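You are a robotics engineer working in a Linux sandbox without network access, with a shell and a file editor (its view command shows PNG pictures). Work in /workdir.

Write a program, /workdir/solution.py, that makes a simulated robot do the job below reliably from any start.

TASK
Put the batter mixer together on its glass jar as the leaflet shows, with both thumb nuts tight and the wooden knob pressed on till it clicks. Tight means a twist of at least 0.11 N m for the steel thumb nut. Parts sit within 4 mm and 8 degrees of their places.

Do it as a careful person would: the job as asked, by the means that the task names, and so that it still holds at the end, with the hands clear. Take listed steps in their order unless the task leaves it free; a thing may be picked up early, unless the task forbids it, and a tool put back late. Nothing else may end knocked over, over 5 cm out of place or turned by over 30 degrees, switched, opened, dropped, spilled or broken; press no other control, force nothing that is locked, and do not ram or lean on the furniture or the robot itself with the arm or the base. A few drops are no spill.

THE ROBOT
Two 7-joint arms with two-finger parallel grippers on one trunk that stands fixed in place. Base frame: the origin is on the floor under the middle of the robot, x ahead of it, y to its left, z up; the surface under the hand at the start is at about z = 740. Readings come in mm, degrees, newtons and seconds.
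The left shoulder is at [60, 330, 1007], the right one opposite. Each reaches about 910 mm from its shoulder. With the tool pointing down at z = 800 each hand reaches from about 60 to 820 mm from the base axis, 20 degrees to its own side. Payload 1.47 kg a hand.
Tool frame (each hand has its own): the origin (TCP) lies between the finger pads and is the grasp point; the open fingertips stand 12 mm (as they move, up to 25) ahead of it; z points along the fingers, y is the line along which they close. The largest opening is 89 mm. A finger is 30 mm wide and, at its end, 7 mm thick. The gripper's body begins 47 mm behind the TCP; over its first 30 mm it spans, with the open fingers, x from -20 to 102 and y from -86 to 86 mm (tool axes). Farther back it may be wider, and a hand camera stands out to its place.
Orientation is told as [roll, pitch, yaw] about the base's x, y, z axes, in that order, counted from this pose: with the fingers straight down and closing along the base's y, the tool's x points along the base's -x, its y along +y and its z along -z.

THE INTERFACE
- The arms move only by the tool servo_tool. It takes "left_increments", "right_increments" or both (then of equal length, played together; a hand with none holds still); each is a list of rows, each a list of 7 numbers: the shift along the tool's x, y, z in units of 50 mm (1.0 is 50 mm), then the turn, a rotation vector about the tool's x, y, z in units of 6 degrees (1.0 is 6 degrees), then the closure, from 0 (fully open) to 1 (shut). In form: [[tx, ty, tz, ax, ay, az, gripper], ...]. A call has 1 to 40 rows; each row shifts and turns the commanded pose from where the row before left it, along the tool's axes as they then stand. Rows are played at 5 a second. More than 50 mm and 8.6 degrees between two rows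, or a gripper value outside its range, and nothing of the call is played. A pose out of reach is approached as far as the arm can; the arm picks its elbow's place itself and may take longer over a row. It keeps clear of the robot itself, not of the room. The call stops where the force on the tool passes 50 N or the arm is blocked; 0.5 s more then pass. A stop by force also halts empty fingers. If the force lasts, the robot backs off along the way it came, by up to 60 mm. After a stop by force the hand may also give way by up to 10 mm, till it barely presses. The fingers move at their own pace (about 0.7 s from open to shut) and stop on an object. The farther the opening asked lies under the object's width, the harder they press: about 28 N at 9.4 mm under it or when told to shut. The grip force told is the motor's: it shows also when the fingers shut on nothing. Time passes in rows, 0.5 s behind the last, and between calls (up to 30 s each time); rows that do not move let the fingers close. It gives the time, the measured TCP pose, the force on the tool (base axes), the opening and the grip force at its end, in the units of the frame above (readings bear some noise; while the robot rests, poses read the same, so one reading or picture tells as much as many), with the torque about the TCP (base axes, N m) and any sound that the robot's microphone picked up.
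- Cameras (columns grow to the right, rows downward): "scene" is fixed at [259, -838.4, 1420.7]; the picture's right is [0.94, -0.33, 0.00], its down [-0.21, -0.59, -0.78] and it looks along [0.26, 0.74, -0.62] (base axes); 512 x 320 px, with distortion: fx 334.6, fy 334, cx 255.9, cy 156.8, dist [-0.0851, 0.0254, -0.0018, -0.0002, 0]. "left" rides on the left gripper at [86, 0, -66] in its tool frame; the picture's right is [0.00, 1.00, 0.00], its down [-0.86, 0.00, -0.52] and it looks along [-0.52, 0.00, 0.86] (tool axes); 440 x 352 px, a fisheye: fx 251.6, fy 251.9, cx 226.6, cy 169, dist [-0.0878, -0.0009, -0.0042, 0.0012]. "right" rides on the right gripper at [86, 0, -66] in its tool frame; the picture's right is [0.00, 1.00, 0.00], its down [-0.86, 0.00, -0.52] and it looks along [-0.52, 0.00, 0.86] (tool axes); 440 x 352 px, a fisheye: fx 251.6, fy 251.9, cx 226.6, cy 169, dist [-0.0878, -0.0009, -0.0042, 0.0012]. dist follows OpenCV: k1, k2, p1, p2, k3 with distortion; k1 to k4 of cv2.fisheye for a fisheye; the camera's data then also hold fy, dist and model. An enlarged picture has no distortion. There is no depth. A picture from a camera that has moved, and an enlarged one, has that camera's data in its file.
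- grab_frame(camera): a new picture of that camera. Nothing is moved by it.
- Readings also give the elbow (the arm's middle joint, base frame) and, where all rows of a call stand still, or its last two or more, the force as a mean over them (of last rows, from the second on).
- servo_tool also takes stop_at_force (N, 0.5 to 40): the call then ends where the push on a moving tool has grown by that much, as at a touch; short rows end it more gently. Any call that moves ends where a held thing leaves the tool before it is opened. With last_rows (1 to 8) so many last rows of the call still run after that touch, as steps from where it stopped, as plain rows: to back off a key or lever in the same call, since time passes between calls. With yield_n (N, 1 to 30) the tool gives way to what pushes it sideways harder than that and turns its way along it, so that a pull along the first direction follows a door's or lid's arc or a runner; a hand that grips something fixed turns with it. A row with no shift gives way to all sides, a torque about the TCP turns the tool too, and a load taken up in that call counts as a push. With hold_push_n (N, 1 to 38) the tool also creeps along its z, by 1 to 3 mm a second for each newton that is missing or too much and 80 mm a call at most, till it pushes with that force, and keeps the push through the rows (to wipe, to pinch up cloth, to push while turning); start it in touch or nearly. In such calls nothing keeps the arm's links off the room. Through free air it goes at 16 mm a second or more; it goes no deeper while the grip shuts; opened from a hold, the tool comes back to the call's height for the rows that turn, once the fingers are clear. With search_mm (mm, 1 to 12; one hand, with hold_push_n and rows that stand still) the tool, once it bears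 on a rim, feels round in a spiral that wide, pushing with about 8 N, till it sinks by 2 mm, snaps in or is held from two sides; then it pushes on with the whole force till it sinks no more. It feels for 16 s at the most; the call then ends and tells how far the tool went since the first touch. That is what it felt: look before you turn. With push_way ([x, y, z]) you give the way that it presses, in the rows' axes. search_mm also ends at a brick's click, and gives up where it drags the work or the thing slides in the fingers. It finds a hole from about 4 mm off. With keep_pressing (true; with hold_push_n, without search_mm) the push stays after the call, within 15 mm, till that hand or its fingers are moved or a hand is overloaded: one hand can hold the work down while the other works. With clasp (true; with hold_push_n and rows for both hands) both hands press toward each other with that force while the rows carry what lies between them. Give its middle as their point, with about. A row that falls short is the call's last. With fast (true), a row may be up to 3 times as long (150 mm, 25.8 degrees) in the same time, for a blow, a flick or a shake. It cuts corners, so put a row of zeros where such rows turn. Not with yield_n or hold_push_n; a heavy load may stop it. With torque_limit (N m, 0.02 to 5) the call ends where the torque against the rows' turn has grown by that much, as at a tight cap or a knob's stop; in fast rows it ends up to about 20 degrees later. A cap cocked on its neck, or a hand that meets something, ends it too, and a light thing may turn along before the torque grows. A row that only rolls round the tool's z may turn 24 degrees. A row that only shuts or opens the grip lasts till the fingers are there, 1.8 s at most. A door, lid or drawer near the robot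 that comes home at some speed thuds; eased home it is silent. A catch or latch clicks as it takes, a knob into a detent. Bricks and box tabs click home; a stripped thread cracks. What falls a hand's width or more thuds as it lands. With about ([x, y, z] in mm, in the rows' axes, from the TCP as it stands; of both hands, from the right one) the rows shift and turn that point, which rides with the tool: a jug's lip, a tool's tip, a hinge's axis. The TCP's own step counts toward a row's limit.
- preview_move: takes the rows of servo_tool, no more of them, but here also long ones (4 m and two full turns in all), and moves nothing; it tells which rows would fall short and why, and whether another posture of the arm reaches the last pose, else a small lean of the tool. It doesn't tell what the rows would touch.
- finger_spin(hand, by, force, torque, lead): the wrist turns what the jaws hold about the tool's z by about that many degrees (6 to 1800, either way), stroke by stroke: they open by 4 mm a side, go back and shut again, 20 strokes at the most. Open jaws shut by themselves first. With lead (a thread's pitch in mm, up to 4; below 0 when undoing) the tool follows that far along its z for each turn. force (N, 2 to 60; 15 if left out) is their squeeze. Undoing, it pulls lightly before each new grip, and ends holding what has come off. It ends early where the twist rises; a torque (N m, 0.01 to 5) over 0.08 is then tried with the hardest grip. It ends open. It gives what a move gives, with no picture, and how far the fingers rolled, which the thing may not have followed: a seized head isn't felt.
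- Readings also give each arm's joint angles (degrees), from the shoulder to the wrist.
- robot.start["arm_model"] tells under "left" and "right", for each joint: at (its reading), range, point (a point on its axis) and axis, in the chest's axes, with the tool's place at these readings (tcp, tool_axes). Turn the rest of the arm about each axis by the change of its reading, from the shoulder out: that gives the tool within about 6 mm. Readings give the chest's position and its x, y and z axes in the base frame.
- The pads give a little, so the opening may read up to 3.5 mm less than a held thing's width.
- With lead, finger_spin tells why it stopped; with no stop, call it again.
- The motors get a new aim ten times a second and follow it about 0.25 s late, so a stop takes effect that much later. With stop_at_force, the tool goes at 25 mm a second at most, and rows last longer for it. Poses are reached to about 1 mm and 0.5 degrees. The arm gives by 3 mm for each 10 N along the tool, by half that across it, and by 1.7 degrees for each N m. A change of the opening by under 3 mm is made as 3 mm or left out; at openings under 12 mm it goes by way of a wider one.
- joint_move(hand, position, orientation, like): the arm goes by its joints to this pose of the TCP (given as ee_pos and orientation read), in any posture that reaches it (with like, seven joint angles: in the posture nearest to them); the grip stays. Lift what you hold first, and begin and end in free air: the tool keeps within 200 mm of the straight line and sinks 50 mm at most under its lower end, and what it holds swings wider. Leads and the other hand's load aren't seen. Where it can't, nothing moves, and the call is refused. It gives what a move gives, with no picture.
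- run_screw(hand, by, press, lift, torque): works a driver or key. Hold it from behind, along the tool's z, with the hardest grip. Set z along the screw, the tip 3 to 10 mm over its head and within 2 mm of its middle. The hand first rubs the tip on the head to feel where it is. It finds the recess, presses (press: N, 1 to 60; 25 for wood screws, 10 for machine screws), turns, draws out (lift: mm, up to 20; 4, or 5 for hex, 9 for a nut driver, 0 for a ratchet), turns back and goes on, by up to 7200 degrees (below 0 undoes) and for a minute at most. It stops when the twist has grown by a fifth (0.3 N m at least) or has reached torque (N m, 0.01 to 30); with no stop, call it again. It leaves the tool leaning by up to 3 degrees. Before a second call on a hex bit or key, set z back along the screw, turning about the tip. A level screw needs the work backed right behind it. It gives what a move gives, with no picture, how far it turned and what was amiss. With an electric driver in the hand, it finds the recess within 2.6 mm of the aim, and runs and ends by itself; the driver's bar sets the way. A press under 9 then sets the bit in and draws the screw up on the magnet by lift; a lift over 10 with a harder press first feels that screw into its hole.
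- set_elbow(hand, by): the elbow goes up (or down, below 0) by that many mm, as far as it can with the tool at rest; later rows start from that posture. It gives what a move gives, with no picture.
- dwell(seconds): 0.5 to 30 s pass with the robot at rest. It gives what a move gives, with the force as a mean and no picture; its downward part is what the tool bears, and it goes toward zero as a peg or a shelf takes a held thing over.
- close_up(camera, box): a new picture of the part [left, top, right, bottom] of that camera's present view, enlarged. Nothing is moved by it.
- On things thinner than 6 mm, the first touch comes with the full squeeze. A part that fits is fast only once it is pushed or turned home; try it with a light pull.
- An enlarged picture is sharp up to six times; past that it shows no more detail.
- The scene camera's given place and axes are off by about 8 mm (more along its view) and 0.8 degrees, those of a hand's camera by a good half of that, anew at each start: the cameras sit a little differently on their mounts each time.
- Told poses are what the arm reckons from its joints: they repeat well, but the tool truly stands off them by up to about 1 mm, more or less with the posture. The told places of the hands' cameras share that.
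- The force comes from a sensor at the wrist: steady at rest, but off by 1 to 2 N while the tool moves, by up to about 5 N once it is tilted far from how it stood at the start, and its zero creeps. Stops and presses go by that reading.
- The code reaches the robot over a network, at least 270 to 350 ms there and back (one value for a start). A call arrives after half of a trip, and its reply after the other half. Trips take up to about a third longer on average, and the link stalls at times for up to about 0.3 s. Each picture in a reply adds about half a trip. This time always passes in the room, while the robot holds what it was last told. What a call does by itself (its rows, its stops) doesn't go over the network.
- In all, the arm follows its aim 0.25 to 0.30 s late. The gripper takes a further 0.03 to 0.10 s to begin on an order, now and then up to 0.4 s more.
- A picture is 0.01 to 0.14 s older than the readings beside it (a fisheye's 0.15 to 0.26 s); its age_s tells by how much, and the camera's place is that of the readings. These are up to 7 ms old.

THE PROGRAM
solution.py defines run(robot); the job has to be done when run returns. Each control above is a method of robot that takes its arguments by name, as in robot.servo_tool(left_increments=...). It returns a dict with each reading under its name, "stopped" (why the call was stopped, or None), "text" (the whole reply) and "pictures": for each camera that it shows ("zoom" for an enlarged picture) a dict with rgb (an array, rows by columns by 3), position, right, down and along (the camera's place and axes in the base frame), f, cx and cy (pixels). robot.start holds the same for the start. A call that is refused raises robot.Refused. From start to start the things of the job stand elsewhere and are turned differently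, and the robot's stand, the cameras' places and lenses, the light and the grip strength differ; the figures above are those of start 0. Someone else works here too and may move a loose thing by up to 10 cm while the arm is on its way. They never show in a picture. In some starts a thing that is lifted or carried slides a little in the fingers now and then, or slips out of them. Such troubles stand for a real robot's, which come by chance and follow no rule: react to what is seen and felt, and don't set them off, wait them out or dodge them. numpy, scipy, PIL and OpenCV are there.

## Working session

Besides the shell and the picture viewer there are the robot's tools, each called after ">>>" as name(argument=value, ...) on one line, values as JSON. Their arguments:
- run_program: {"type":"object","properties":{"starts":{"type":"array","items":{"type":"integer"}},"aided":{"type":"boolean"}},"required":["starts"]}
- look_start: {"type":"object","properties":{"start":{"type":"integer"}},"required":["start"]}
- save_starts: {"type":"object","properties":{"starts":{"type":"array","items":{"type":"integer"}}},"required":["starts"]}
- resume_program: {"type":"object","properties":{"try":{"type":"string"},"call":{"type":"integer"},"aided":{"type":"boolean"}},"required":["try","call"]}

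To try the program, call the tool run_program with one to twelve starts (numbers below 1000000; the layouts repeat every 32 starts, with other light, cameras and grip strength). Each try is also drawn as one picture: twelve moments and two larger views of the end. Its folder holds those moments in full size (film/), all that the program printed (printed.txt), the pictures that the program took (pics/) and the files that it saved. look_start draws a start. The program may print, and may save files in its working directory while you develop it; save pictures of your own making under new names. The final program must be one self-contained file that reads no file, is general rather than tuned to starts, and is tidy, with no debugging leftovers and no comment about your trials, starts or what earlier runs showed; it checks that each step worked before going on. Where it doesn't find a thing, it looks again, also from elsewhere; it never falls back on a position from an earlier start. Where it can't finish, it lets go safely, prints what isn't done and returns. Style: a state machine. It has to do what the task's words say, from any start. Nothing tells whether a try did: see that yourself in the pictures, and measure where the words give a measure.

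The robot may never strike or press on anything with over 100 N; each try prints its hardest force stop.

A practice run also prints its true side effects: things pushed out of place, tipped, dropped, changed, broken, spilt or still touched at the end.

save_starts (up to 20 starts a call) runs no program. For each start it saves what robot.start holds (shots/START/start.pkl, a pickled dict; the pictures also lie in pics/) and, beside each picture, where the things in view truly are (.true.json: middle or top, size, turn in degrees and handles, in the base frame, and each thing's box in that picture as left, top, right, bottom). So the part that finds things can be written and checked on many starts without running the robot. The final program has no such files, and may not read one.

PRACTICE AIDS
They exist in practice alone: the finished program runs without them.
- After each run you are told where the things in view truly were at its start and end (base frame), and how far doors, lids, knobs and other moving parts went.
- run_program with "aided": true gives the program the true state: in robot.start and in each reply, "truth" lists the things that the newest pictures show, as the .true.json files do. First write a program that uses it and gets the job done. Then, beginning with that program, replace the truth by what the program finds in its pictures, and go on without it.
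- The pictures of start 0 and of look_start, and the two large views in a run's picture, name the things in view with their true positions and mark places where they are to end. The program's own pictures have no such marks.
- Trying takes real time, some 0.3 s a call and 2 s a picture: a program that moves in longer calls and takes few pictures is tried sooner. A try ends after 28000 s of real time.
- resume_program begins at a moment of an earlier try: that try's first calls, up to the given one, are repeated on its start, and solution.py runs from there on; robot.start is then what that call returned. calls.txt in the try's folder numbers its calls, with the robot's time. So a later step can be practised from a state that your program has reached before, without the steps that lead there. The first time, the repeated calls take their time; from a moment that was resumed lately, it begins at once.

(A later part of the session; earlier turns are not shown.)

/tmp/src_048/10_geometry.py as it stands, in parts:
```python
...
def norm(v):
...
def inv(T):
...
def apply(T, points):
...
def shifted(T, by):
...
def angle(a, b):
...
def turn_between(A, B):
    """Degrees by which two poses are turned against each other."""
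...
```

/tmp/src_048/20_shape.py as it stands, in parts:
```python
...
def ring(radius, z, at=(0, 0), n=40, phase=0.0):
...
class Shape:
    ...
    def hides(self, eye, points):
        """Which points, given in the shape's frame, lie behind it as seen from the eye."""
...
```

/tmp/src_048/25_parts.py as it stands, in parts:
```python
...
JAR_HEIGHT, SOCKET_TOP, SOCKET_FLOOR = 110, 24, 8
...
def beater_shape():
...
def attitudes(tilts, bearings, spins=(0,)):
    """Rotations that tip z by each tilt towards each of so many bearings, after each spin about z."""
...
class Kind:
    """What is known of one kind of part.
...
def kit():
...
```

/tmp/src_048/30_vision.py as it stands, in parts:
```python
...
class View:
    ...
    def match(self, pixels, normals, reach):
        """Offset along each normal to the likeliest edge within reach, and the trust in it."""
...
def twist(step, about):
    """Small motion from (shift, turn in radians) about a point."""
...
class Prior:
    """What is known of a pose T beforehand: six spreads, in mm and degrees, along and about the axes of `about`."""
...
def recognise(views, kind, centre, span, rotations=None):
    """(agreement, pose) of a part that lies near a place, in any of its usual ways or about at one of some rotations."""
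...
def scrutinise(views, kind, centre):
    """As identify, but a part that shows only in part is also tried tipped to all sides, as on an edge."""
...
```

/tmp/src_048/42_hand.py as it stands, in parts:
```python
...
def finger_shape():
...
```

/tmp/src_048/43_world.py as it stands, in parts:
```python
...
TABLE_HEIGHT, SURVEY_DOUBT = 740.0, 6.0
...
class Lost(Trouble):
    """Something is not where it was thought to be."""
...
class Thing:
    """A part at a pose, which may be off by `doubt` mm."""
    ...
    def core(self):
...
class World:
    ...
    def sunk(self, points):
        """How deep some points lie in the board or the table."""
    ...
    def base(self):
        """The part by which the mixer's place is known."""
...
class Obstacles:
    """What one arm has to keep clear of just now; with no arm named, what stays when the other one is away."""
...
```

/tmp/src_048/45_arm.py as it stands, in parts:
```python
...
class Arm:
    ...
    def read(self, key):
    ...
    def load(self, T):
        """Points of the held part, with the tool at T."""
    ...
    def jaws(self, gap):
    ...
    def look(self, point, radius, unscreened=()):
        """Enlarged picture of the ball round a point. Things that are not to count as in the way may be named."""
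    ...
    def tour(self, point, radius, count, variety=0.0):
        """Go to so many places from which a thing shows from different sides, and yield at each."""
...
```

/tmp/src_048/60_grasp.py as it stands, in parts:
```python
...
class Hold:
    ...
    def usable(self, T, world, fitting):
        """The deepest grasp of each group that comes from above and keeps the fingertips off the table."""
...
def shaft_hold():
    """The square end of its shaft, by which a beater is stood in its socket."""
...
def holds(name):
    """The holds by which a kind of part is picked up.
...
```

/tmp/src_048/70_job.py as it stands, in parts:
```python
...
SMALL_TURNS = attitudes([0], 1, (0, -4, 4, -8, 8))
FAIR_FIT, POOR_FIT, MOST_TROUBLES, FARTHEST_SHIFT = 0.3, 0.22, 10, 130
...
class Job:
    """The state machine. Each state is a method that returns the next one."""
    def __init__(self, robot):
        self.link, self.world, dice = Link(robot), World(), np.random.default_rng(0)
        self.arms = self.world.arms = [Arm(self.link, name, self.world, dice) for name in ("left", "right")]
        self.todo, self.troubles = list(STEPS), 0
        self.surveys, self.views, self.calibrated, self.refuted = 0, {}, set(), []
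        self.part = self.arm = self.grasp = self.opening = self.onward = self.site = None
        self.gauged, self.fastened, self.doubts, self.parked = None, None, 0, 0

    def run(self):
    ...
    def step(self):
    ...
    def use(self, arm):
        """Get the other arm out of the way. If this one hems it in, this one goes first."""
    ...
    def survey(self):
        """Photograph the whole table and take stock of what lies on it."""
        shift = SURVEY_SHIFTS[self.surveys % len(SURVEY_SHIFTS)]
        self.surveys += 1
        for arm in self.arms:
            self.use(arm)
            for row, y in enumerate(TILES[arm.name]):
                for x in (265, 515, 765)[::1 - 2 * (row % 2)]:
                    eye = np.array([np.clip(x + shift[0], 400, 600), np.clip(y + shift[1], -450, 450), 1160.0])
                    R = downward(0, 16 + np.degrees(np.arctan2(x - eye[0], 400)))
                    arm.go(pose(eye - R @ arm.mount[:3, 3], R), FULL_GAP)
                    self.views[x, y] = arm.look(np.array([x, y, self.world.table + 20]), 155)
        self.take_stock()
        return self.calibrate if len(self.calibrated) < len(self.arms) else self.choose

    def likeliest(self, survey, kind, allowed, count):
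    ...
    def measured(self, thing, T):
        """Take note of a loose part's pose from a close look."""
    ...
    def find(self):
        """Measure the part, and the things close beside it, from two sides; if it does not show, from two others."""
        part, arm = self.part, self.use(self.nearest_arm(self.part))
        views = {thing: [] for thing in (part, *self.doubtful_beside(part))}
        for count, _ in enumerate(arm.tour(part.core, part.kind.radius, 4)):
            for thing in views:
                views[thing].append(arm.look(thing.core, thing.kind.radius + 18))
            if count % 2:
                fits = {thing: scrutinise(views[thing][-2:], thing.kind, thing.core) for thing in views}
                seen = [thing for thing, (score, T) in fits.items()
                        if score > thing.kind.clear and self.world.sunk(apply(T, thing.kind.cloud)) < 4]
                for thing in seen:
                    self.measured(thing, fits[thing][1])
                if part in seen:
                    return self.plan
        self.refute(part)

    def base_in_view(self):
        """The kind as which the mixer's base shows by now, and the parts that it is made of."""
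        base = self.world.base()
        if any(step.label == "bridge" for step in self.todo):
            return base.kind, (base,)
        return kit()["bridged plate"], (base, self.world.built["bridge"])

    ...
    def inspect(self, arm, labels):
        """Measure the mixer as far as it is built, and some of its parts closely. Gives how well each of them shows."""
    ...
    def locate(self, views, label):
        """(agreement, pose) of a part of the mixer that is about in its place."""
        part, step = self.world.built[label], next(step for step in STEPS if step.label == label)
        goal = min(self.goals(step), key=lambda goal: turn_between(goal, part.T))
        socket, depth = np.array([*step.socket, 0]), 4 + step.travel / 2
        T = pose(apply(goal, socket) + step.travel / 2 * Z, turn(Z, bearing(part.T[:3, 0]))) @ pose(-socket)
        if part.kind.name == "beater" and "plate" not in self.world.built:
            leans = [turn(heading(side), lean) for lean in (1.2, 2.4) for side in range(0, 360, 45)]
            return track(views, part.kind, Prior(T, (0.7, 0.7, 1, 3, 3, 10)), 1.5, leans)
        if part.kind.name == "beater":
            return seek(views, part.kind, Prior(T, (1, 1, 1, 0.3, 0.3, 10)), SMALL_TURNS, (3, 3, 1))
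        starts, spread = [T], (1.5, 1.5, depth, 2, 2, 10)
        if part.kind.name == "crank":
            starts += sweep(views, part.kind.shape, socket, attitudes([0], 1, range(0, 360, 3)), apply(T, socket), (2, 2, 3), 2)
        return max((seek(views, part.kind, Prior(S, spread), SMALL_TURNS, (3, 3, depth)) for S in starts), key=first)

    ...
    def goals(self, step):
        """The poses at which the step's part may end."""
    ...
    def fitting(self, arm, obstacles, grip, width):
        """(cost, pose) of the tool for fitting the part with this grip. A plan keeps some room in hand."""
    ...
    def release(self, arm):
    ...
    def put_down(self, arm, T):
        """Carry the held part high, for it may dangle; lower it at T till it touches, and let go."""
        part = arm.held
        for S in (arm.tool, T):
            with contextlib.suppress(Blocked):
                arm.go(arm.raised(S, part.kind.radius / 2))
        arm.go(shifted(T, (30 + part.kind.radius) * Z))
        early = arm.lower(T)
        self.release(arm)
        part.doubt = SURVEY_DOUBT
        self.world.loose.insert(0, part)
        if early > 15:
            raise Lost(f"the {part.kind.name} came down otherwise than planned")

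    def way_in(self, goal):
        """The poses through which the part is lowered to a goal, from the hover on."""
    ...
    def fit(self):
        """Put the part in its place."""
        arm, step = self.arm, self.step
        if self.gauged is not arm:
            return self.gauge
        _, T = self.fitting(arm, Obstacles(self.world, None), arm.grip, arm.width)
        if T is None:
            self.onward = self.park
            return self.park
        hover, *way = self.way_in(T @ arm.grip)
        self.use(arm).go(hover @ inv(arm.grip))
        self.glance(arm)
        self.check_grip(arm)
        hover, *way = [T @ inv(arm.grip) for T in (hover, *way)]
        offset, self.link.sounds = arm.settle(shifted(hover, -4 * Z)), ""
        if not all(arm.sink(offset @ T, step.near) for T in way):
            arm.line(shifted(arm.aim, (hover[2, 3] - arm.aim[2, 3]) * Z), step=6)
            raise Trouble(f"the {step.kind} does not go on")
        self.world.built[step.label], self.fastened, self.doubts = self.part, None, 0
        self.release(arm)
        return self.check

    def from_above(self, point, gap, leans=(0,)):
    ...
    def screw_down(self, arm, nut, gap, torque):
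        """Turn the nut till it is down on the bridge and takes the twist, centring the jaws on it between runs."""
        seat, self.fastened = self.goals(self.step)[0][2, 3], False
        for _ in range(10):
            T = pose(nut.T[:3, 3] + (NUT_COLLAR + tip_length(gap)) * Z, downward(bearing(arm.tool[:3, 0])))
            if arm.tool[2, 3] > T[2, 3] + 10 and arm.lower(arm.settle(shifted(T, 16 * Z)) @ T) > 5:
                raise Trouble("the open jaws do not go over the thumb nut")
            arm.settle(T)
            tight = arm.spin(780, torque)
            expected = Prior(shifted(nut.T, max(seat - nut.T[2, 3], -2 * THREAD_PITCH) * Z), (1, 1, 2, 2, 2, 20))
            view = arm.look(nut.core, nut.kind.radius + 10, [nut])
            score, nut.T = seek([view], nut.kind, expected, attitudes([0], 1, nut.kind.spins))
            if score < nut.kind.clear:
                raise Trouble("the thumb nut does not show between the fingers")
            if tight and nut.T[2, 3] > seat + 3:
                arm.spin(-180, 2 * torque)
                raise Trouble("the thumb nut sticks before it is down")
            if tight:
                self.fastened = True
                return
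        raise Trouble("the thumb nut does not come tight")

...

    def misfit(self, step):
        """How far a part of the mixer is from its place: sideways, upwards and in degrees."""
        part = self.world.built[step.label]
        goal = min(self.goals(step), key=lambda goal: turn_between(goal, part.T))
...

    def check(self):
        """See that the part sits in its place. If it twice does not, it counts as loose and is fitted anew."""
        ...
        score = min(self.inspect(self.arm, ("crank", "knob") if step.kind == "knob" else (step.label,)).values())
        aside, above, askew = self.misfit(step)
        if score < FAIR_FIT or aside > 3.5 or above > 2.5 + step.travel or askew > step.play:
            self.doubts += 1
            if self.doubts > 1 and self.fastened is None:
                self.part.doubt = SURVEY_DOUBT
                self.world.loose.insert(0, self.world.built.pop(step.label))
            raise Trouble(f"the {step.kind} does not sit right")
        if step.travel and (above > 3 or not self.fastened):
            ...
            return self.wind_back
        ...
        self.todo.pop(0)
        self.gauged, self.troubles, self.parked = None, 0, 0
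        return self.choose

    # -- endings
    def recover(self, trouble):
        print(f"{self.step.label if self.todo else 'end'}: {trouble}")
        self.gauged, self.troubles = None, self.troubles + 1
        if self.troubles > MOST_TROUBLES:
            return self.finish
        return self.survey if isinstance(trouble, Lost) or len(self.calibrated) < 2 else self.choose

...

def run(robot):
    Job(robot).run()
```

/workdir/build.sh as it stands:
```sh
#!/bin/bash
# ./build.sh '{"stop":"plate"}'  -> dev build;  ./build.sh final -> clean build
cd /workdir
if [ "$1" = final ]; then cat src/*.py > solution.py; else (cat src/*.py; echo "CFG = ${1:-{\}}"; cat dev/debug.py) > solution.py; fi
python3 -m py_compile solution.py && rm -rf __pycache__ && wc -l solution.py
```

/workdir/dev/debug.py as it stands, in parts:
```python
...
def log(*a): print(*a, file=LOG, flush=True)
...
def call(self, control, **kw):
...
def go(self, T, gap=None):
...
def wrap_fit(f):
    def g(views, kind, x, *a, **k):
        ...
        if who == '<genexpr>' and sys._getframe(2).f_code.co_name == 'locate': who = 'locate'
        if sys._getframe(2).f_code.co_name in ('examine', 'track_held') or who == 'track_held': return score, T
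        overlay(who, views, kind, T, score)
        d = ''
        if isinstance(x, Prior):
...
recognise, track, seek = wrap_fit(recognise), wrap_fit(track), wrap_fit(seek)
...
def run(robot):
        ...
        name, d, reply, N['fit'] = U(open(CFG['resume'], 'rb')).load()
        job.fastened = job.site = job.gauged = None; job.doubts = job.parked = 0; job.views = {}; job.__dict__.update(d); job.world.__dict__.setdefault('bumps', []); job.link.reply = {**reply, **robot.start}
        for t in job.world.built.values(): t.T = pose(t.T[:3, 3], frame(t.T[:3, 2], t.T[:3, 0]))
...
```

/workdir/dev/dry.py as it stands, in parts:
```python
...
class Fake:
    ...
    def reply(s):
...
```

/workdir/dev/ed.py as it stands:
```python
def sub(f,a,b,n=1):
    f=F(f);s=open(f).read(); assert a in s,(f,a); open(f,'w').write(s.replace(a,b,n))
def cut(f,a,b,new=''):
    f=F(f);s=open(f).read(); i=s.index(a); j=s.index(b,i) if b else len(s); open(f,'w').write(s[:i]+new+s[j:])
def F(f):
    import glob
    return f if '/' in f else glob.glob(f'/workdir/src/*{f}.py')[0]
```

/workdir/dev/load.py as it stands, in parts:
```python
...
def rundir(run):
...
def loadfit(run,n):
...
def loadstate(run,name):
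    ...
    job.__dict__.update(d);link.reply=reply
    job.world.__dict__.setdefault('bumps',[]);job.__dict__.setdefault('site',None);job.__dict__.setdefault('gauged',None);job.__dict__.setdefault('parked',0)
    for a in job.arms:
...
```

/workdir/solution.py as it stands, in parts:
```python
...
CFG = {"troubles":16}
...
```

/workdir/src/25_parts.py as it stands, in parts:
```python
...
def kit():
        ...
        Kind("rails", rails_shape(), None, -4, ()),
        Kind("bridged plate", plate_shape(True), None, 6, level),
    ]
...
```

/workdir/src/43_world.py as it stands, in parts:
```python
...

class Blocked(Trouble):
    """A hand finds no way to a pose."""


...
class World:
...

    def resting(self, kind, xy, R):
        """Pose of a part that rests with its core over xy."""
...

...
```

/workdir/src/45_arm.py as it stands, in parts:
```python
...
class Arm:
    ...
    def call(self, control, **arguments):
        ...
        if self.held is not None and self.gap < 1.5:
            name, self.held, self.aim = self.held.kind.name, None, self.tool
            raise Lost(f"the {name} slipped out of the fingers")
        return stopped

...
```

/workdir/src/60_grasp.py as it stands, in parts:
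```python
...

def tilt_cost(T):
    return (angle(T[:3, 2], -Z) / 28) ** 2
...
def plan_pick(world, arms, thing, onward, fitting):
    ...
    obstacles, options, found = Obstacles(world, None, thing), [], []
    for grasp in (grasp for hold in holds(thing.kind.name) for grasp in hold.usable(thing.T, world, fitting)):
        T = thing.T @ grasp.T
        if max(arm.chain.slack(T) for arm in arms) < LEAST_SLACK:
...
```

```bash
cd /workdir; grep -n -B14 -A14 'bridge slipped' runs/048_start103/log.txt | cut -c1-260; for s in 103 100; do grep -B3 'slipped' runs/048_start$s/log.txt | cut -c1-200; done
```

```text
271-  fit103 identify r bridge a=0.86 core [ 519.6  -128.99  763.52] tilt 0.6 yaw 89.9
272-== #532 t=1317 real=1825 bridge: plan
273-  plan right cost 6.0 gcost 3.6 tilt 1 side 90 pitch 0 g [ 0.    0.   26.74] room 10.7 open 11 1.5s
274-== #532 t=1317 real=1827 bridge: gauge
275-  fit104 locate_base r plate a=0.68 core [513.34  71.93 867.99] tilt 0.2 yaw -89.4 d [ 0.21  0.04 -0.24] r [ 0.15 -0.17 -0.06]
276-== #538 t=1330 real=1840 bridge: plan
277-  plan right cost 6.3 gcost 3.6 tilt 1 side -90 pitch 0 g [ 0.    0.   26.74] room 10.7 open 11 0.2s
278-== #538 t=1330 real=1840 bridge: pick
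279-  fit105 take r bridge a=0.83 core [ 519.86 -128.97  763.81] tilt 0.3 yaw 89.8 d [0.26 0.03 0.29] r [-0.3  -0.29 -0.13]
280-   #545 servo_tool right {'stop_at_force': 6} pos [ 519.8 -129.3  786.4] F [-0.6 -0.3  0.7] M [ 0.05 -0.1   0.02] gap 38.9 stop=None []
281-  fit106 held r bridge a=0.74 core [ 519.43 -129.14  808.3 ] d [-0.52 -0.01  0.48] r [ 0.03 -0.4   0.02]
282-== #548 t=1348 real=1863 bridge: fit
283-   #551 joint_move right {'hand': 'right'} pos [ 523.2   71.3 1005.3] F [-0.4 -0.3 -0.2] M [ 0.04 -0.06  0.01] gap 28.1 stop=None []
284-   #552 servo_tool right {} pos [522.2  71.9 959. ] F [-0.6 -0.1  0.5] M [ 0.02 -0.1   0.01] gap 0.0 stop=stopped in row 3 (right hand): the held thing left the tool; the commanded pose is now the measured one []
285:!!  ['fit', 'go', 'go', '<genexpr>', '<genexpr>', 'leg', 'line', 'line', 'call'] the bridge slipped out of the fingers
286-== #552 t=1360 real=1884 bridge: survey
287-   #566 off left [-1.72  0.31  0.5 ] 0.3 at [ 311.27    1.98 1098.54] [] 
288-   #568 off left [ 1.37 -1.19 -0.19] 0.3 at [ 450.58    1.98 1073.39] [] 
289-   #572 off left [-1.95  0.49 -1.6 ] 0.3 at [ 400.    561.38 1100.  ] [] 
290-  stock rails 520,-129; bridge 365,117; crank 374,91; thumb nut 393,-254; thumb nut 394,-330; knob 388,-71; stand 605,325; stand 605,240; jar 514,72; beater 497,98; beater 498,45; plate 513,72; brass gear 498,97; brass gear 498,45; red gear 522,72 board [4
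291-== #585 t=1416 real=1953 bridge: choose
292-== #585 t=1416 real=1953 bridge: find
293-   #586 off right [-1.63 -0.5  -1.38] 0.5 at [ 400.   -560.62 1100.  ] [] 
294-   #591 joint_move left {'hand': 'left'} pos [ 311.8   28.2 1001.3] F [ 0.2 -0.7  0.3] M [0.02 0.04 0.07] gap 88.8 stop=None []
295-  fit107 identify l bridge a=0.13 core [367.02 115.03 761.65] tilt 2.1 yaw 52.8
296-  fit108 identify l crank a=0.18 core [360.33 102.59 774.54] tilt 20.7 yaw -120.0
297-  fit109 scrutinise l crank a=0.84 core [352.63  93.79 761.83] tilt 0.1 yaw -122.6
298-   #596 joint_move left {'hand': 'left'} pos [332.9 133.5 993.3] F [ 0.1 -0.7  0.6] M [0.12 0.02 0.  ] gap 88.8 stop=None []
299-   #601 joint_move left {'hand': 'left'} pos [363.4 153.  993.3] F [ 0.3 -0.9  0.7] M [0.15 0.04 0.01] gap 88.8 stop=None []
  fit29 held r beater a=0.58 core [514.91 260.58 887.22] d [-0.07  0.05  0.01] r [-0.08 -0.37  0.3 ]
== #121 t=355 real=667 beater 1: fit
   #122 servo_tool right {} pos [ 515.7  220.9 1023.8] F [ 0.3  0.6 -0.1] M [-0.07  0.02  0.02] gap 0.0 stop=stopped in row 5 (right hand): the held thing left the tool; the commanded pose is now the 
!!  ['fit', 'go', 'go', '<genexpr>', '<genexpr>', 'leg', 'line', 'line', 'call'] the beater slipped out of the fingers
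--
  fit51 held r beater a=0.57 core [453.34 403.21 887.68] d [-0.25  0.01 -0.21] r [-0.06 -0.14 -0.03]
== #250 t=681 real=1028 beater 2: fit
   #252 servo_tool right {} pos [ 454.8  349.1 1014.3] F [0.5 0.8 0.7] M [-0.17  0.04  0.06] gap 0.0 stop=stopped in row 4 (right hand): the held thing left the tool; the commanded pose is now the mea
!!  ['fit', 'go', 'go', '<genexpr>', '<genexpr>', 'leg', 'line', 'line', 'call'] the beater slipped out of the fingers
--
== #548 t=1348 real=1863 bridge: fit
   #551 joint_move right {'hand': 'right'} pos [ 523.2   71.3 1005.3] F [-0.4 -0.3 -0.2] M [ 0.04 -0.06  0.01] gap 28.1 stop=None []
   #552 servo_tool right {} pos [522.2  71.9 959. ] F [-0.6 -0.1  0.5] M [ 0.02 -0.1   0.01] gap 0.0 stop=stopped in row 3 (right hand): the held thing left the tool; the commanded pose is now the mea
!!  ['fit', 'go', 'go', '<genexpr>', '<genexpr>', 'leg', 'line', 'line', 'call'] the bridge slipped out of the fingers
  fit63 held l plate a=0.62 core [460.21 195.05 809.22] d [ 0.14 -0.11 -0.24] r [ 0.1  -0.09  0.04]
== #261 t=695 real=1067 plate: fit
   #262 servo_tool left {} pos [458.7 203.4 981.3] F [ 0.3 -0.1  0. ] M [ 0.    0.03 -0.01] gap 0.0 stop=stopped in row 7 (left hand): the held thing left the tool; the commanded pose is now the measu
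!!  ['fit', 'go', 'go', '<genexpr>', '<genexpr>', 'leg', 'line', 'line', 'call'] the plate slipped out of the fingers
```

```bash
cd /workdir; python3 - <<'EOF'
import glob,re,numpy as np
np.set_printoptions(precision=1,suppress=True)
def vec(s): return np.array([float(x) for x in s.split()])
for f in sorted(glob.glob('/workdir/runs/04[48]*/log.txt')):
    nut=None;yaws=[];line=''
    for l in open(f):
        m=re.search(r'locate_base . bridged plate.*yaw (\S+)',l)
        if m: yaws.append(float(m[1]))
        m=re.search(r'locate . thumb nut.*core \[([^\]]*)\]',l)
        if m: nut=vec(m[1])
        if ': tighten' in l: line+='\n    '
        m=re.search(r'finger_spin (\w+).*pos \[([^\]]*)\].*rolled: (\S+?)\'',l)
        if m: line+=f" | {m[1][0]} tool{(vec(m[2])-nut)[:2]}"
        m=re.search(r'screw_down . thumb nut.*core \[([^\]]*)\]',l)
        if m: n=vec(m[1]); line+=f" nut{(n-nut)[:2]}"; nut=n
    print(f.split('/')[-2],'yaw',yaws[:1],yaws[-1:],line)
EOF
grep -n -i -A12 'finger_spin' runs/048_start96/calls.txt | head -5; ls runs/048_start96; grep -rn "rolled" runs/0*/log.txt | grep -v '#' | head -3
```

```text
044_start69 yaw [-91.0] [-91.9] 
     | l tool[-0.2  0.5] nut[-1.   1.5] | l tool[-0.1 -0.5] nut[-0.1 -0.2] | l tool[-0.3 -2.1] nut[-1.1 -0.7]
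     | r tool[1.  0.9] nut[ 0.5 -0.8] | r tool[-0.9  0.7] nut[-0.6 -0.3] | r tool[-1.6  0.9] nut[-3.3 -0.6]
044_start75 yaw [-91.5] [-92.9] 
     | l tool[0.8 0.1] nut[0.  0.1] | l tool[-0.  -0.2] nut[-0.3 -0.9] | l tool[0.1 1.2] nut[ 0.1 -0.2]
     | r tool[ 0.4 -3. ] nut[ 0.6 -2.5] | r tool[-1.4  0. ] nut[-0.1 -0.3] | r tool[-1.7  0.5] nut[-0.9  0.2]
044_start76 yaw [-90.1] [-89.0] 
     | l tool[0.4 1.9] nut[0.7 1.9] | l tool[-0.7  0.3] nut[-0.6 -0.1] | l tool[ 0.2 -0. ] nut[-0.5 -0.7]
     | r tool[-0.4 -0.3] nut[ 0.9 -1.1] | r tool[-1.6  1. ] nut[-0.2 -0.3] | r tool[-0.4  0.1] nut[ 0.  -0.9]
044_start77 yaw [-90.6] [-91.6] 
     | l tool[0.4 0.7] nut[ 0.3 -0.2] | l tool[-0.5 -0.2] nut[-0.7  0. ] | l tool[ 0. -0.] nut[-0.3  0. ]
     | r tool[ 0.1 -0.5] nut[-0.2 -0.2] | r tool[-0.5 -0.2] nut[-1.1 -0.3] | r tool[-1.2 -0.1] nut[-1.3  0.1] | r tool[ 1.  -0.8]
     | r tool[ 0.4 -0.9] nut[-0.1 -0.3]
044_start78 yaw [-90.4] [-91.2] 
     | l tool[1.7 1.3] nut[1.  1.2] | l tool[-0.8  0.4] nut[0.1 0.3] | l tool[ 0.3 -0.3] nut[-0.3 -0.2]
     | r tool[ 1.4 -0.3] nut[ 1.2 -0.9] | r tool[1.1 0.5] nut[-0.  -0.4] | r tool[0.7 0.7] nut[-0.3  0.4]
044_start80 yaw [-90.2] [-90.6] 
     | l tool[1.  0.9] nut[0.3 0.4] | l tool[-0.3  0.2] nut[-0.5  0.5] | l tool[-0.5 -0.7] nut[-0.2 -0.7]
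     | r tool[ 0.6 -0.7] nut[ 0.7 -1.4] | r tool[0.8 0.5] nut[1.5 0.2] | r tool[-1.7  0.4] nut[-1.6  0.3]
044_start84 yaw [-90.6] [-89.9] 
     | l tool[-0.9  0.8] nut[-0.8  0.6] | l tool[-1.2  0. ] nut[-0.9 -0.5] | l tool[-0.1  1.1] nut[-0.  -0.2]
    
     | l tool[-0.2  0.3] nut[-0.3  0.5] | l tool[-0.2 -0.5] nut[ 0.3 -0.6] | l tool[0.5 0.6] nut[0.3 0.3] | l tool[-0.1  0.3] nut[ 0.1 -0.7]
044_start93 yaw [-89.5] [-89.9] 
     | l tool[0.1 1.1] nut[-0.7  0.4] | l tool[0.6 0.6] nut[0.9 0.1] | l tool[-0.2  0.2] nut[-0.4 -0.1]
     | r tool[ 0.2 -2.2] nut[ 0.2 -1.5] | r tool[-1.1 -0.2] nut[-1.7  0. ] | r tool[ 0.7 -0.7] nut[-0.7 -0.3]
048_start100 yaw [-89.3] [-90.4] 
     | l tool[0.3 0.2] nut[1.2 0.2] | l tool[-0.3  0.7] nut[-0.   0.4] | l tool[0.3 0.4] nut[1.1 0.3]
     | r tool[-0.3 -2.2] nut[ 0.5 -1.6] | r tool[-0.5 -0.4] nut[-0.4 -0.4] | r tool[ 0.  -0.6] nut[0.2 0.1]
048_start103 yaw [] [] 
048_start104 yaw [-90.4] [-91.8] 
     | l tool[-0.2  1.9] nut[0.2 0.7] | l tool[0.8 1.1] nut[0.2 0.2] | l tool[-0.5  0.3] nut[-0.3 -0.1]
     | r tool[-1.  -0.1] nut[-0.7 -0.7] | r tool[-1.3  0.2] nut[-1.2 -0.6] | r tool[-0.6  0.6] nut[-1.9 -0. ]
048_start105 yaw [-90.1] [-90.8] 
     | l tool[0.4 1.1] nut[1.1 1.3] | l tool[-0.   0.1] nut[ 0.6 -0.1] | l tool[-1.2  0.8] nut[ 0.2 -0. ]
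     | r tool[-0.4 -1.5] nut[-0.6 -1.5] | r tool[ 0.2 -0.5] nut[ 0.4 -0.1] | r tool[ 0.3 -0.5] nut[-0.6 -0.1]
048_start96 yaw [-90.5] [-95.6] 
     | l tool[1.9 2.2] nut[1.6 1.1] | l tool[0.9 1. ] nut[-0.1  0.4] | l tool[1.3 0.1] nut[0.7 0.4]
     | r tool[ 0.6 -1.1] nut[ 0.  -2.2] | r tool[-2.5 -0.3] nut[-2.8 -0.1] | r tool[-0.7  0.5] nut[-1.4  0.3]
048_start97 yaw [-90.1] [-89.9] 
     | l tool[-0.6 -0.3] nut[-0.2  0.6] | l tool[-1.1 -0.1] nut[-0.8  0.5] | l tool[ 0.4 -1.8] nut[ 0.1 -0.4]
     | r tool[-1.  0.] nut[-0.8 -0.8] | r tool[-1.  -0.6] nut[-0.6  0.2] | r tool[-1.1 -0.4] nut[-0.9 -0.2]
048_start98 yaw [-89.4] [-89.6] 
     | r tool[1.  0.1] nut[0.3 0.9] | r tool[ 0.6 -0.9] nut[-0.3  0.2] | r tool[ 1.2 -1.2] nut[ 0.9 -0.3]
     | r tool[-0.8 -2. ] nut[-0.7 -0.9] | r tool[ 1.3 -0.9] nut[ 0.9 -0.8] | r tool[1.7 0.1] nut[0.8 1. ]
048_start99 yaw [-89.5] [-90.2] 
     | l tool[-0.6  0.9] nut[0.1 0.6] | l tool[-0.5  0.8] nut[-0.3  0.1] | l tool[0.1 0.5] nut[-0.3  0.1]
     | r tool[ 0.3 -0.5] nut[ 0.5 -1. ] | r tool[-1.  -0.1] nut[-0.9 -0.6] | r tool[-0.7  1.4] nut[-0.8  0.5]
488:488 1188.0 s finger_spin
489-489 1188.4 s close_up
490-490 1190.2 s servo_tool
491-491 1191.7 s servo_tool
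492-492 1193.1 s servo_tool
calls.txt
film
film.png
fit
log.txt
pics
printed.txt
solution.py
state
survey1.pkl
runs/025_start0/log.txt:25:fingers rolled: 360.0
runs/025_start0/log.txt:27:{'stopped': None, 'time_s': 956.0, '1.97 times; it has an f, cx and cy of its own': '', '1.84 times; it has an f, cx and cy of its own': '', '2.02 times; it has an f, cx and cy of its own': '', '2.05 times; it has an f, cx and cy of its own': '', '1.86 times; it has an f, cx and cy of its own': '', '1.99 times; it has an f, cx and cy of its own': '', '1.87 times; it has an f, cx and cy of its own': '', '2.03 times; it has an f, cx and cy of its own': '', '2.31 times; it has an f, cx and cy of its own': '', '3.29 times; it has an f, cx and cy of its own': '', '2.30 times; it has an f, cx and cy of its own': '', '3.30 times; it has an f, cx and cy of its own': '', '2.32 times; it has an f, cx and cy of its own': '', '2.40 times; it has an f, cx and cy of its own': '', '5.28 times; it has an f, cx and cy of its own': '', '5.04 times; it has an f, cx and cy of its own': '', '2.41 times; it has an f, cx and cy of its own': '', '6.31 times; it has an f, cx and cy of its own': '', '6.11 times; it has an f, cx and cy of its own': '', '1.69 times; it has an f, cx and cy of its own': '', '1.09 times; it has an f, cx and cy of its own': '', '2.17 times; it has an f, cx and cy of its own': '', '1.74 times; it has an f, cx and cy of its own': '', '2.06 times; it has an f, cx and cy of its own': '', '1.73 times; it has an f, cx and cy of its own': '', '2.50 times; it has an f, cx and cy of its own': '', '2.85 times; it has an f, cx and cy of its own': '', '2.52 times; it has an f, cx and cy of its own': '', '3.15 times; it has an f, cx and cy of its own': '', '1.66 times; it has an f, cx and cy of its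 own': '', '1.13 times; it has an f, cx and cy of its own': '', '2.21 times; it has an f, cx and cy of its own': '', '1.76 times; it has an f, cx and cy of its own': '', '2.47 times; it has an f, cx and cy of its own': '', '2.51 times; it has an f, cx and cy of its own': '', '3.04 times; it has an f, cx and cy of its own': '', '2.81 times; it has an f, cx and cy of its own': '', '1.18 times; it has an f, cx and cy of its own': '', '2.33 times; it has an f, cx and cy of its own': '', '2.71 times; it has an f, cx and cy of its own': '', '2.10 times; it has an f, cx and cy of its own': '', '2.43 times; it has an f, cx and cy of its own': '', '2.55 times; it has an f, cx and cy of its own': '', '2.39 times; it has an f, cx and cy of its own': '', '2.38 times; it has an f, cx and cy of its own': '', '4.58 times; it has an f, cx and cy of its own': '', '4.90 times; it has an f, cx and cy of its own': '', '3.77 times; it has an f, cx and cy of its own': '', '5.67 times; it has an f, cx and cy of its own': '', '4.17 times; it has an f, cx and cy of its own': '', '1.96 times; it has an f, cx and cy of its own': '', '6.52 times; it has an f, cx and cy of its own': '', '1.95 times; it has an f, cx and cy of its own': '', '4.18 times; it has an f, cx and cy of its own': '', '4.60 times; it has an f, cx and cy of its own': '', '1.88 times; it has an f, cx and cy of its own': '', '1.98 times; it has an f, cx and cy of its own': '', '1.83 times; it has an f, cx and cy of its own': '', '1.93 times; it has an f, cx and cy of its own': '', '1.92 times; it has an f, cx and cy of its own': '', '2.00 times; it has an f, cx and cy of its own': '', '4.55 times; it has an f, cx and cy of its own': '', '5.77 times; it has an f, cx and cy of its own': '', '4.29 times; it has an f, cx and cy of its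 own': '', '4.30 times; it has an f, cx and cy of its own': '', '1.45 times; it has an f, cx and cy of its own': '', '2.63 times; it has an f, cx and cy of its own': '', '2.58 times; it has an f, cx and cy of its own': '', 'stopped in row 9 (right hand)': "the force on the tool changed by as much as was asked; the commanded pose now lies on the row's line, as far along as the tool got", 'stopped in row 17 (right hand)': "the force on the tool changed by as much as was asked; the commanded pose now lies on the row's line, as far along as the tool got", '3.95 times; it has an f, cx and cy of its own': '', '4.00 times; it has an f, cx and cy of its own': '', '1.78 times; it has an f, cx and cy of its own': '', '1.14 times; it has an f, cx and cy of its own': '', '2.83 times; it has an f, cx and cy of its own': '', '4.54 times; it has an f, cx and cy of its own': '', '4.52 times; it has an f, cx and cy of its own': '', '5.62 times; it has an f, cx and cy of its own': '', '4.11 times; it has an f, cx and cy of its own': '', '1.94 times; it has an f, cx and cy of its own': '', '4.10 times; it has an f, cx and cy of its own': '', 'stopped in row 13 (right hand)': "the force on the tool changed by as much as was asked; the commanded pose now lies on the row's line, as far along as the tool got", '4.07 times; it has an f, cx and cy of its own': '', 'fingers rolled': 360.0, 'strokes': 4}
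runs/025_start0/log.txt:30:['time_s: 1006.9', 'right_ee_pos: [575.2, -29.5, 918.7]', 'right_orientation: [-1.0, 0.8, -165.8]', 'right_force: [0.1, -1.1, 0.0]', 'right_mean force: [-0.03, -0.81, 0.0]', 'right_wrist_torque: [0.16, 0.01, 0.01]', 'right_finger_gap: 40.5', 'right_gripper_force: 0.0', 'fingers rolled: 720.0', 'strokes: 6']
```

```bash
cd /workdir; export OMP_NUM_THREADS=1; cat > /tmp/r.py <<'EOF'
exec(open('/workdir/dev/load.py').read())
import re
run=sys.argv[1]
seen=set();state=None
for l in open(rundir(run)+'/log.txt'):
    m=re.match(r'== #(\d+) \S+ \S+ (.*): (\w+)',l)
    if m: state=m.groups()
    m=re.match(r'  fit(\d+) locate_base',l)
    if m and state[2] in('gauge','check') and state[1:] not in seen and state[1]!='end':
        seen.add(state[1:])
        job=loadstate(run,f'{state[0]}_{state[2]}'); step=job.step; kind=kit()[step.kind]
        if state[2]=='check': job.world.built.pop(step.label)
        views=loadfit(run,int(m[1]))[0]
        for v in views: v.screens=[s for s in v.screens if s[0] is finger_shape()]+[(t.kind.shape,t.T) for t in job.world.built.values()]
        t=time.time(); jar=job.world.built['jar'].T; seat=apply(job.goals(step)[0],kind.core)
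        level=min(seat[2]-jar[2,3],JAR_HEIGHT+24)
        places=[seat,*apply(jar,np.vstack([ring(r,level,n=n) for r,n in((0,1),(28,6),(52,12)) if r+kind.radius<100]))]
        rot=attitudes([0,15,30],16,(0,45)) if kind.name=='beater' else None
        fits=[recognise(views,kind,p,(17,17,18),rot) for p in places]
        fits=[f for f in fits if all(norm(apply(f[1],kind.core)-o.core)>12 for o in job.world.built.values() if o.kind is kind)]
        s,T=max(fits,key=first)
        print(run,state[1:],'%.2f'%s,'seat fit %.2f'%fits[0][0],apply(T,kind.core)-seat,'tilt %.0f'%angle(T[:3,2],Z),'%.0fs'%(time.time()-t),flush=True)
EOF
(timeout 560 python3 /tmp/r.py 048_start99 > /tmp/r1.txt 2>&1 &) ; timeout 560 python3 /tmp/r.py 048_start104 > /tmp/r2.txt 2>&1; cat /tmp/r1.txt /tmp/r2.txt
```

```text
048_start99 ('beater 1', 'gauge') 0.11 seat fit 0.10 [ 15.6  -62.95  -8.41] tilt 29 8s
048_start99 ('beater 1', 'check') 0.61 seat fit 0.61 [ 0.2  -0.3  -0.23] tilt 0 8s
048_start99 ('beater 2', 'gauge') 0.10 seat fit 0.10 [ -2.89  -1.77 -13.08] tilt 15 9s
048_start99 ('beater 2', 'check') 0.54 seat fit 0.54 [-0.17 -0.34  0.26] tilt 0 10s
048_start99 ('plate', 'gauge') 0.15 seat fit 0.12 [  1.33  11.35 -17.91] tilt 3 9s
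048_start99 ('plate', 'check') 0.68 seat fit 0.68 [ 0.69 -0.48 -0.16] tilt 0 9s
048_start99 ('brass gear 1', 'gauge') 0.24 seat fit 0.15 [ 70.37 -10.39 -18.47] tilt 97 42s
048_start99 ('brass gear 1', 'check') 0.36 seat fit 0.26 [  0.59  12.17 -13.53] tilt 57 41s
048_start99 ('brass gear 2', 'gauge') 0.29 seat fit 0.18 [ 26.94 -27.05 -14.66] tilt 67 50s
048_start99 ('brass gear 2', 'check') 0.60 seat fit 0.60 [-0.17  0.64 -0.86] tilt 1 48s
048_start99 ('red gear', 'gauge') 0.16 seat fit 0.13 [-18.87  39.47 -17.28] tilt 38 58s
048_start99 ('red gear', 'check') 0.61 seat fit 0.61 [-0.32  1.14 -1.15] tilt 0 62s
048_start99 ('bridge', 'gauge') 0.13 seat fit 0.13 [  4.   -15.78  -9.09] tilt 3 8s
048_start99 ('bridge', 'check') 0.69 seat fit 0.69 [ 0.47  0.86 -0.71] tilt 0 8s
048_start99 ('thumb nut 1', 'gauge') 0.51 seat fit 0.43 [-24.07 -73.02 -32.56] tilt 154 37s
048_start99 ('thumb nut 1', 'check') 0.68 seat fit 0.68 [-0.54  0.08  6.57] tilt 1 34s
048_start99 ('thumb nut 2', 'gauge') 0.41 seat fit 0.38 [-26.89  75.3  -26.92] tilt 155 37s
048_start99 ('thumb nut 2', 'check') 0.67 seat fit 0.67 [-0.19 -0.07  6.39] tilt 1 40s
048_start99 ('crank', 'gauge') 0.38 seat fit 0.23 [ 24.9  -27.85 -33.55] tilt 22 34s
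048_start104 ('beater 1', 'gauge') 0.13 seat fit 0.12 [17.93  9.85 -3.25] tilt 30 8s
048_start104 ('beater 1', 'check') 0.54 seat fit 0.54 [ 0.14  0.03 -0.09] tilt 0 8s
048_start104 ('beater 2', 'gauge') 0.14 seat fit 0.09 [ -8.57  28.26 -12.  ] tilt 30 10s
048_start104 ('beater 2', 'check') 0.56 seat fit 0.56 [-0.   -0.27 -0.79] tilt 0 9s
048_start104 ('plate', 'gauge') 0.14 seat fit 0.13 [ -3.82  11.41 -17.28] tilt 2 9s
048_start104 ('plate', 'check') 0.70 seat fit 0.70 [ 0.48 -0.95 -0.32] tilt 0 10s
048_start104 ('brass gear 1', 'gauge') 0.35 seat fit 0.13 [  5.4   25.88 -18.09] tilt 76 43s
048_start104 ('brass gear 1', 'check') 0.30 seat fit 0.30 [ 0.06  1.55 -3.11] tilt 88 41s
048_start104 ('brass gear 2', 'gauge') 0.26 seat fit 0.11 [25.09 79.86  1.46] tilt 73 49s
048_start104 ('brass gear 2', 'check') 0.37 seat fit 0.30 [25.69 80.71 -7.15] tilt 73 49s
048_start104 ('red gear', 'gauge') 0.17 seat fit 0.12 [-15.8   37.84 -18.97] tilt 37 60s
048_start104 ('red gear', 'check') 0.69 seat fit 0.68 [ 0.66 -0.58 -0.36] tilt 0 62s
048_start104 ('bridge', 'gauge') 0.15 seat fit 0.12 [-0.96  0.38 -8.02] tilt 12 8s
048_start104 ('bridge', 'check') 0.78 seat fit 0.78 [ 0.51  0.37 -0.54] tilt 0 8s
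048_start104 ('thumb nut 1', 'gauge') 0.58 seat fit 0.41 [  0.41   1.74 -16.05] tilt 8 36s
048_start104 ('thumb nut 1', 'check') 0.67 seat fit 0.67 [-0.31  0.7   6.65] tilt 1 35s
048_start104 ('thumb nut 2', 'gauge') 0.54 seat fit 0.54 [ -0.07   0.04 -17.95] tilt 9 38s
048_start104 ('thumb nut 2', 'check') 0.64 seat fit 0.64 [ 0.96 -0.13  6.74] tilt 1 39s
048_start104 ('crank', 'gauge') 0.42 seat fit 0.17 [ 23.87 -28.07 -34.01] tilt 6 35s
```

```bash
cd /workdir; cat > /tmp/e3.py <<'EOF'
exec(open('/workdir/dev/ed.py').read())
sub('world','''    def resting(self''','''    def buries(self, kind, T):
        """Whether a part at T would lie in the table, or largely inside or under parts of the mixer."""
        points, eye = apply(T, kind.core + 0.85 * (kind.cloud - kind.core)), T[:3, 3] + 1000 * Z
        hidden = [thing.kind.shape.hides(apply(inv(thing.T), eye), apply(inv(thing.T), points)) for thing in self.built.values()]
        return self.sunk(apply(T, kind.cloud)) > 4 or np.any(hidden, axis=0).mean() > 0.4

    def resting(self''')
sub('job','''                seen = [thing for thing, (score, T) in fits.items()
                        if score > thing.kind.clear and self.world.sunk(apply(T, thing.kind.cloud)) < 4]
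''','''                seen = [thing for thing, (score, T) in fits.items()
                        if score > thing.kind.clear and not self.world.buries(thing.kind, T)]
''')
sub('job','''    def base_in_view(self):''','''    def retrieve(self):
        """Look for the part on and in the mixer. It may have fallen there, or even into its place."""
        arm, step, world = self.arm, self.step, self.world
        self.inspect(arm, ())
        kind, jar = kit().get(f"standing {step.kind}", kit()[step.kind]), world.built["jar"].T
        seat = apply(self.goals(step)[0], kind.core)
        level = min(seat[2] - jar[2, 3], JAR_HEIGHT + 24)
        rings = [ring(radius, level, n=n) for radius, n in ((0, 1), (27, 6), (52, 12)) if radius + kind.radius < 95]
        places = [seat, *apply(jar, np.vstack(rings))]
        views = [[arm.look(place, kind.radius + 18) for place in places] for _ in arm.tour(places[1], 60, 2)]
        fits = [scrutinise(pair, kind, place) for *pair, place in zip(*views, places)]
        score, T = max((fit for fit in fits if not world.buries(kind, fit[1])), key=first, default=(0, None))
        if score < kind.clear:
            return self.choose
        self.part = Thing(kit()[step.kind], T)
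        if self.height_in_place(self.part) is not None:
            return self.note_built()
        world.loose.insert(0, self.part)
        self.measured(self.part, T)
        return self.plan

    def base_in_view(self):''')
sub('job','''        self.world.built[step.label], self.fastened, self.doubts = self.part, None, 0
        self.release(arm)
        return self.check
''','''        self.release(arm)
        return self.note_built()

    def note_built(self):
        self.world.built[self.step.label], self.fastened, self.doubts = self.part, None, 0
        return self.check
''')
cut('job','    def misfit(self, step):','    def check(self):','''    def height_in_place(self, part):
        """How high over its end the step's part is; None unless it sits in its place, or on its way there."""
        step, goal = self.step, min(self.goals(self.step), key=lambda goal: turn_between(goal, part.T))
        off = part.core - apply(goal, part.kind.core)
        askew = angle(part.T[:3, 2], Z) if step.travel else turn_between(goal, part.T)
        return off[2] if norm(off[:2]) < 3.5 and off[2] < 2.5 + step.travel and askew < step.play else None

''')
sub('job','''        aside, above, askew = self.misfit(step)
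        if score < FAIR_FIT or aside > 3.5 or above > 2.5 + step.travel or askew > step.play:
            self.doubts += 1
            if self.doubts > 1 and self.fastened is None:
                self.part.doubt = SURVEY_DOUBT
                self.world.loose.insert(0, self.world.built.pop(step.label))
''','''        above = self.height_in_place(self.part)
        if score < FAIR_FIT or above is None:
            self.doubts += 1
            if self.doubts > 1 and self.fastened is None:
                self.part.doubt, self.astray = SURVEY_DOUBT, True
                self.world.loose.insert(0, self.world.built.pop(step.label))
''')
sub('job','''        self.gauged, self.troubles, self.parked = None, 0, 0
        return self.choose
''','''        self.gauged, self.troubles, self.parked, self.astray = None, 0, 0, False
        return self.choose
''')
sub('job','''        self.gauged, self.fastened, self.doubts, self.parked = None, None, 0, 0
''','''        self.gauged, self.fastened, self.doubts, self.parked, self.astray = None, None, 0, 0, False
''')
sub('job','''        return self.calibrate if len(self.calibrated) < len(self.arms) else self.choose
''','''        if len(self.calibrated) < len(self.arms):
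            return self.calibrate
        at_large = self.step.label not in self.world.built and all(arm.held is None for arm in self.arms)
        return self.retrieve if self.astray and at_large else self.choose
''')
sub('job','''        self.gauged, self.troubles = None, self.troubles + 1
''','''        self.gauged, self.troubles = None, self.troubles + 1
        if isinstance(trouble, Dropped):
            self.astray |= norm((trouble.place - self.world.base().core)[:2]) < 130 or self.troubles > 2
''')
sub('world','''class Blocked(Trouble):''','''class Dropped(Lost):
    """A part has left the fingers, about over some place."""

    def __init__(self, part, place):
        super().__init__(f"the {part.kind.name} slipped out of the fingers")
        self.place = place


class Blocked(Trouble):''')
sub('arm','''            name, self.held, self.aim = self.held.kind.name, None, self.tool
            raise Lost(f"the {name} slipped out of the fingers")
''','''            part, self.held, self.aim = self.held, None, self.tool
            raise Dropped(part, self.aim[:3, 3])
''')
sub('parts','''        Kind("bridged plate"''','''        Kind("standing beater", beater_shape(), None, 63, attitudes([0, 10, 20, 30], 16, (0, 22, 45, 68)),
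             spins=range(0, 90, 15), clear=0.34),
        Kind("bridged plate"''')
sub('grasp','''    for grasp in (grasp for hold in holds(thing.kind.name) for grasp in hold.usable(thing.T, world, fitting)):
''','''    offered = [shaft_hold()] if is_standing_beater(thing) else holds(thing.kind.name)
    for grasp in (grasp for hold in offered for grasp in hold.usable(thing.T, world, fitting)):
''')
sub('grasp','''def tilt_cost(T):''','''def is_standing_beater(thing):
    return thing.kind.name == "beater" and angle(thing.T[:3, 2], Z) < 50


def tilt_cost(T):''')
sub('job','''        if part.kind.name == "beater":
            shafts''','''        if part.kind.name == "beater" and not is_standing_beater(part):
            shafts''')
sub('job','''        """Turn the nut till it is down on the bridge and takes the twist, centring the jaws on it between runs."""
        seat, self.fastened = self.goals(self.step)[0][2, 3], False
        for _ in range(10):
''','''        """Turn the nut till it is down on the bridge and takes the twist.

        The turning jaws drag the plate about a little, so each run draws the nut back towards where it began.
        """
        seat, start, self.fastened = self.goals(self.step)[0][2, 3], nut.T[:3, 3], False
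        for _ in range(10):
            nut.T = shifted(nut.T, np.clip(start - nut.T[:3, 3], -1.5, 1.5) * [1, 1, 0])
''')
EOF
python3 /tmp/e3.py
python3 - <<'EOF'
s=open('/workdir/dev/debug.py').read()
s=s.replace("job.doubts = job.parked = 0;","job.doubts = job.parked = 0; job.astray = False;")
s=s.replace("def run(robot):\n    if CFG.get('resume'):","if CFG.get('extra'): exec(open(CFG['extra']).read())\ndef run(robot):\n    if CFG.get('resume'):")
open('/workdir/dev/debug.py','w').write(s)
s=open('/workdir/dev/load.py').read()
s=s.replace("job.__dict__.setdefault('parked',0)","job.__dict__.setdefault('parked',0);job.__dict__.setdefault('astray',False)")
open('/workdir/dev/load.py','w').write(s)
EOF
python3 -c "
import json;t=json.load(open('/workdir/shots/0/pics/000_scene.true.json'));print(t['things'][0])"; grep -n 'def release' -A7 src/70_job.py
```

```text
{'name': 'wire beater', 'centre': [600.0, 112.0, 771.0], 'size': [45.0, 45.0, 126.0], 'yaw': -89.0, 'tilt': 106, 'foot_top_z': [732.0, 811.0], 'box': [239, 115, 272, 131]}
482:    def release(self, arm):
483-        part, arm.held = arm.held, None
484-        part.T = arm.tool @ arm.grip
485-        arm.jaws(max(arm.gap + 2 * RELEASE_SPARE, 15))
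486-        arm.line(arm.aim @ pose([0, 0, -APPROACH]), step=6)
487-
488-    def park(self):
489-        self.lay_down(self.use(self.arm))
```

```bash
cd /workdir; cat > /tmp/e4.py <<'EOF'
exec(open('/workdir/dev/ed.py').read())
cut('job','    def retrieve(self):','    def base_in_view(self):','''    def retrieve(self):
        """Look for the part on and in the mixer. It may have fallen there, or even into its place."""
        arm, step, world = self.arm, self.step, self.world
        self.inspect(arm, ())
        kind, jar, goals = kit().get(f"standing {step.kind}", kit()[step.kind]), world.built["jar"].T, self.goals(step)
        seat = apply(goals[0], kind.core)
        level = min(seat[2] - jar[2, 3], JAR_HEIGHT + 24)
        rings = [ring(radius, level, n=n) for radius, n in ((0, 1), (27, 6), (52, 12)) if radius + kind.radius < 95]
        places = [seat, *apply(jar, np.vstack(rings))]
        views = list(zip(*[[arm.look(place, kind.radius + 18) for place in places] for _ in arm.tour(places[1], 60, 2)]))
        score, T = max((seek(views[0], kind, Prior(shifted(goal, step.travel * Z), (1.5, 1.5, 2, 2, 2, 2)), SMALL_TURNS[:1])
                        for goal in goals), key=first)
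        self.part = Thing(kit()[step.kind], T)
        if score > 1.2 * kind.clear and self.height_in_place(self.part) is not None:
            return self.note_built()
        fits = [scrutinise(pair, kind, place) for pair, place in zip(views, places)]
        score, T = max((fit for fit in fits if not world.buries(kind, fit[1])), key=first, default=(0, None))
        if score < kind.clear:
            return self.choose
        world.loose.insert(0, self.part)
        self.measured(self.part, T)
        return self.plan

''')
EOF
python3 /tmp/e4.py
cat > /workdir/dev/x_drop.py <<'EOF'
_fit = Job.fit
DROP = {}
def fit(self):
    arm, step = self.arm, self.step
    rng = DROP.setdefault('rng', np.random.default_rng(int(abs(self.world.built['jar'].core[:2]).sum() * 100)))
    if self.gauged is arm and step.label not in DROP:
        DROP[step.label] = 1
        if rng.random() < CFG.get('p', {}).get(step.kind, 0.6):
            _, T = self.fitting(arm, Obstacles(self.world, None), arm.grip, arm.width)
            if T is not None:
                hover, up = self.way_in(T @ arm.grip)[0], rng.random() * 45
                self.use(arm).go(shifted(hover, up * Z) @ inv(arm.grip))
                part, arm.held = arm.held, None
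                arm.jaws(arm.gap + 12); self.link.call('dwell', seconds=2)
                arm.go(arm.home)
                self.link.call('grab_frame', camera='scene')
                tr = self.link.reply.get('truth'); tr = tr.get('things', tr) if isinstance(tr, dict) else tr
                key = step.kind.split()[-1] if step.kind != 'brass gear' else 'brass'
                log(f'   DROP {step.label} from +{up:.0f} seat', apply(self.goals(step)[0], part.kind.core), 'jar', self.world.built['jar'].core[:2], [(t['centre'], t.get('tilt')) for t in tr or [] if key in t['name']])
                raise Dropped(part, hover[:3, 3])
    return _fit(self)
Job.fit = fit
def tighten(self):
    self.todo.pop(0); self.gauged, self.troubles, self.parked, self.astray = None, 0, 0, False
    return self.choose
Job.tighten = tighten
EOF
python3 - <<'EOF'
s=open('/workdir/dev/debug.py').read()
s=s.replace("if CFG.get('extra'): exec(open(CFG['extra']).read())\n","if CFG.get('extra'): exec(open(CFG['extra']).read(), globals())\n")
s=s.replace("        if sys._getframe(2).f_code.co_name in ('examine', 'track_held') or who == 'track_held': return score, T\n","        if sys._getframe(2).f_code.co_name in ('examine', 'track_held') or who == 'track_held': return score, T\n        if score < 0.36 and 'retrieve' in [sys._getframe(i).f_code.co_name for i in (1, 2, 3, 4)] and 'inspect' not in [sys._getframe(i).f_code.co_name for i in (1, 2, 3)]: return score, T\n")
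open('/workdir/dev/debug.py','w').write(s)
EOF
./build.sh '{"troubles":40,"extra":"/workdir/dev/x_drop.py","p":{"beater":0.25,"plate":0.5}}'
```

```text
2618 solution.py
```

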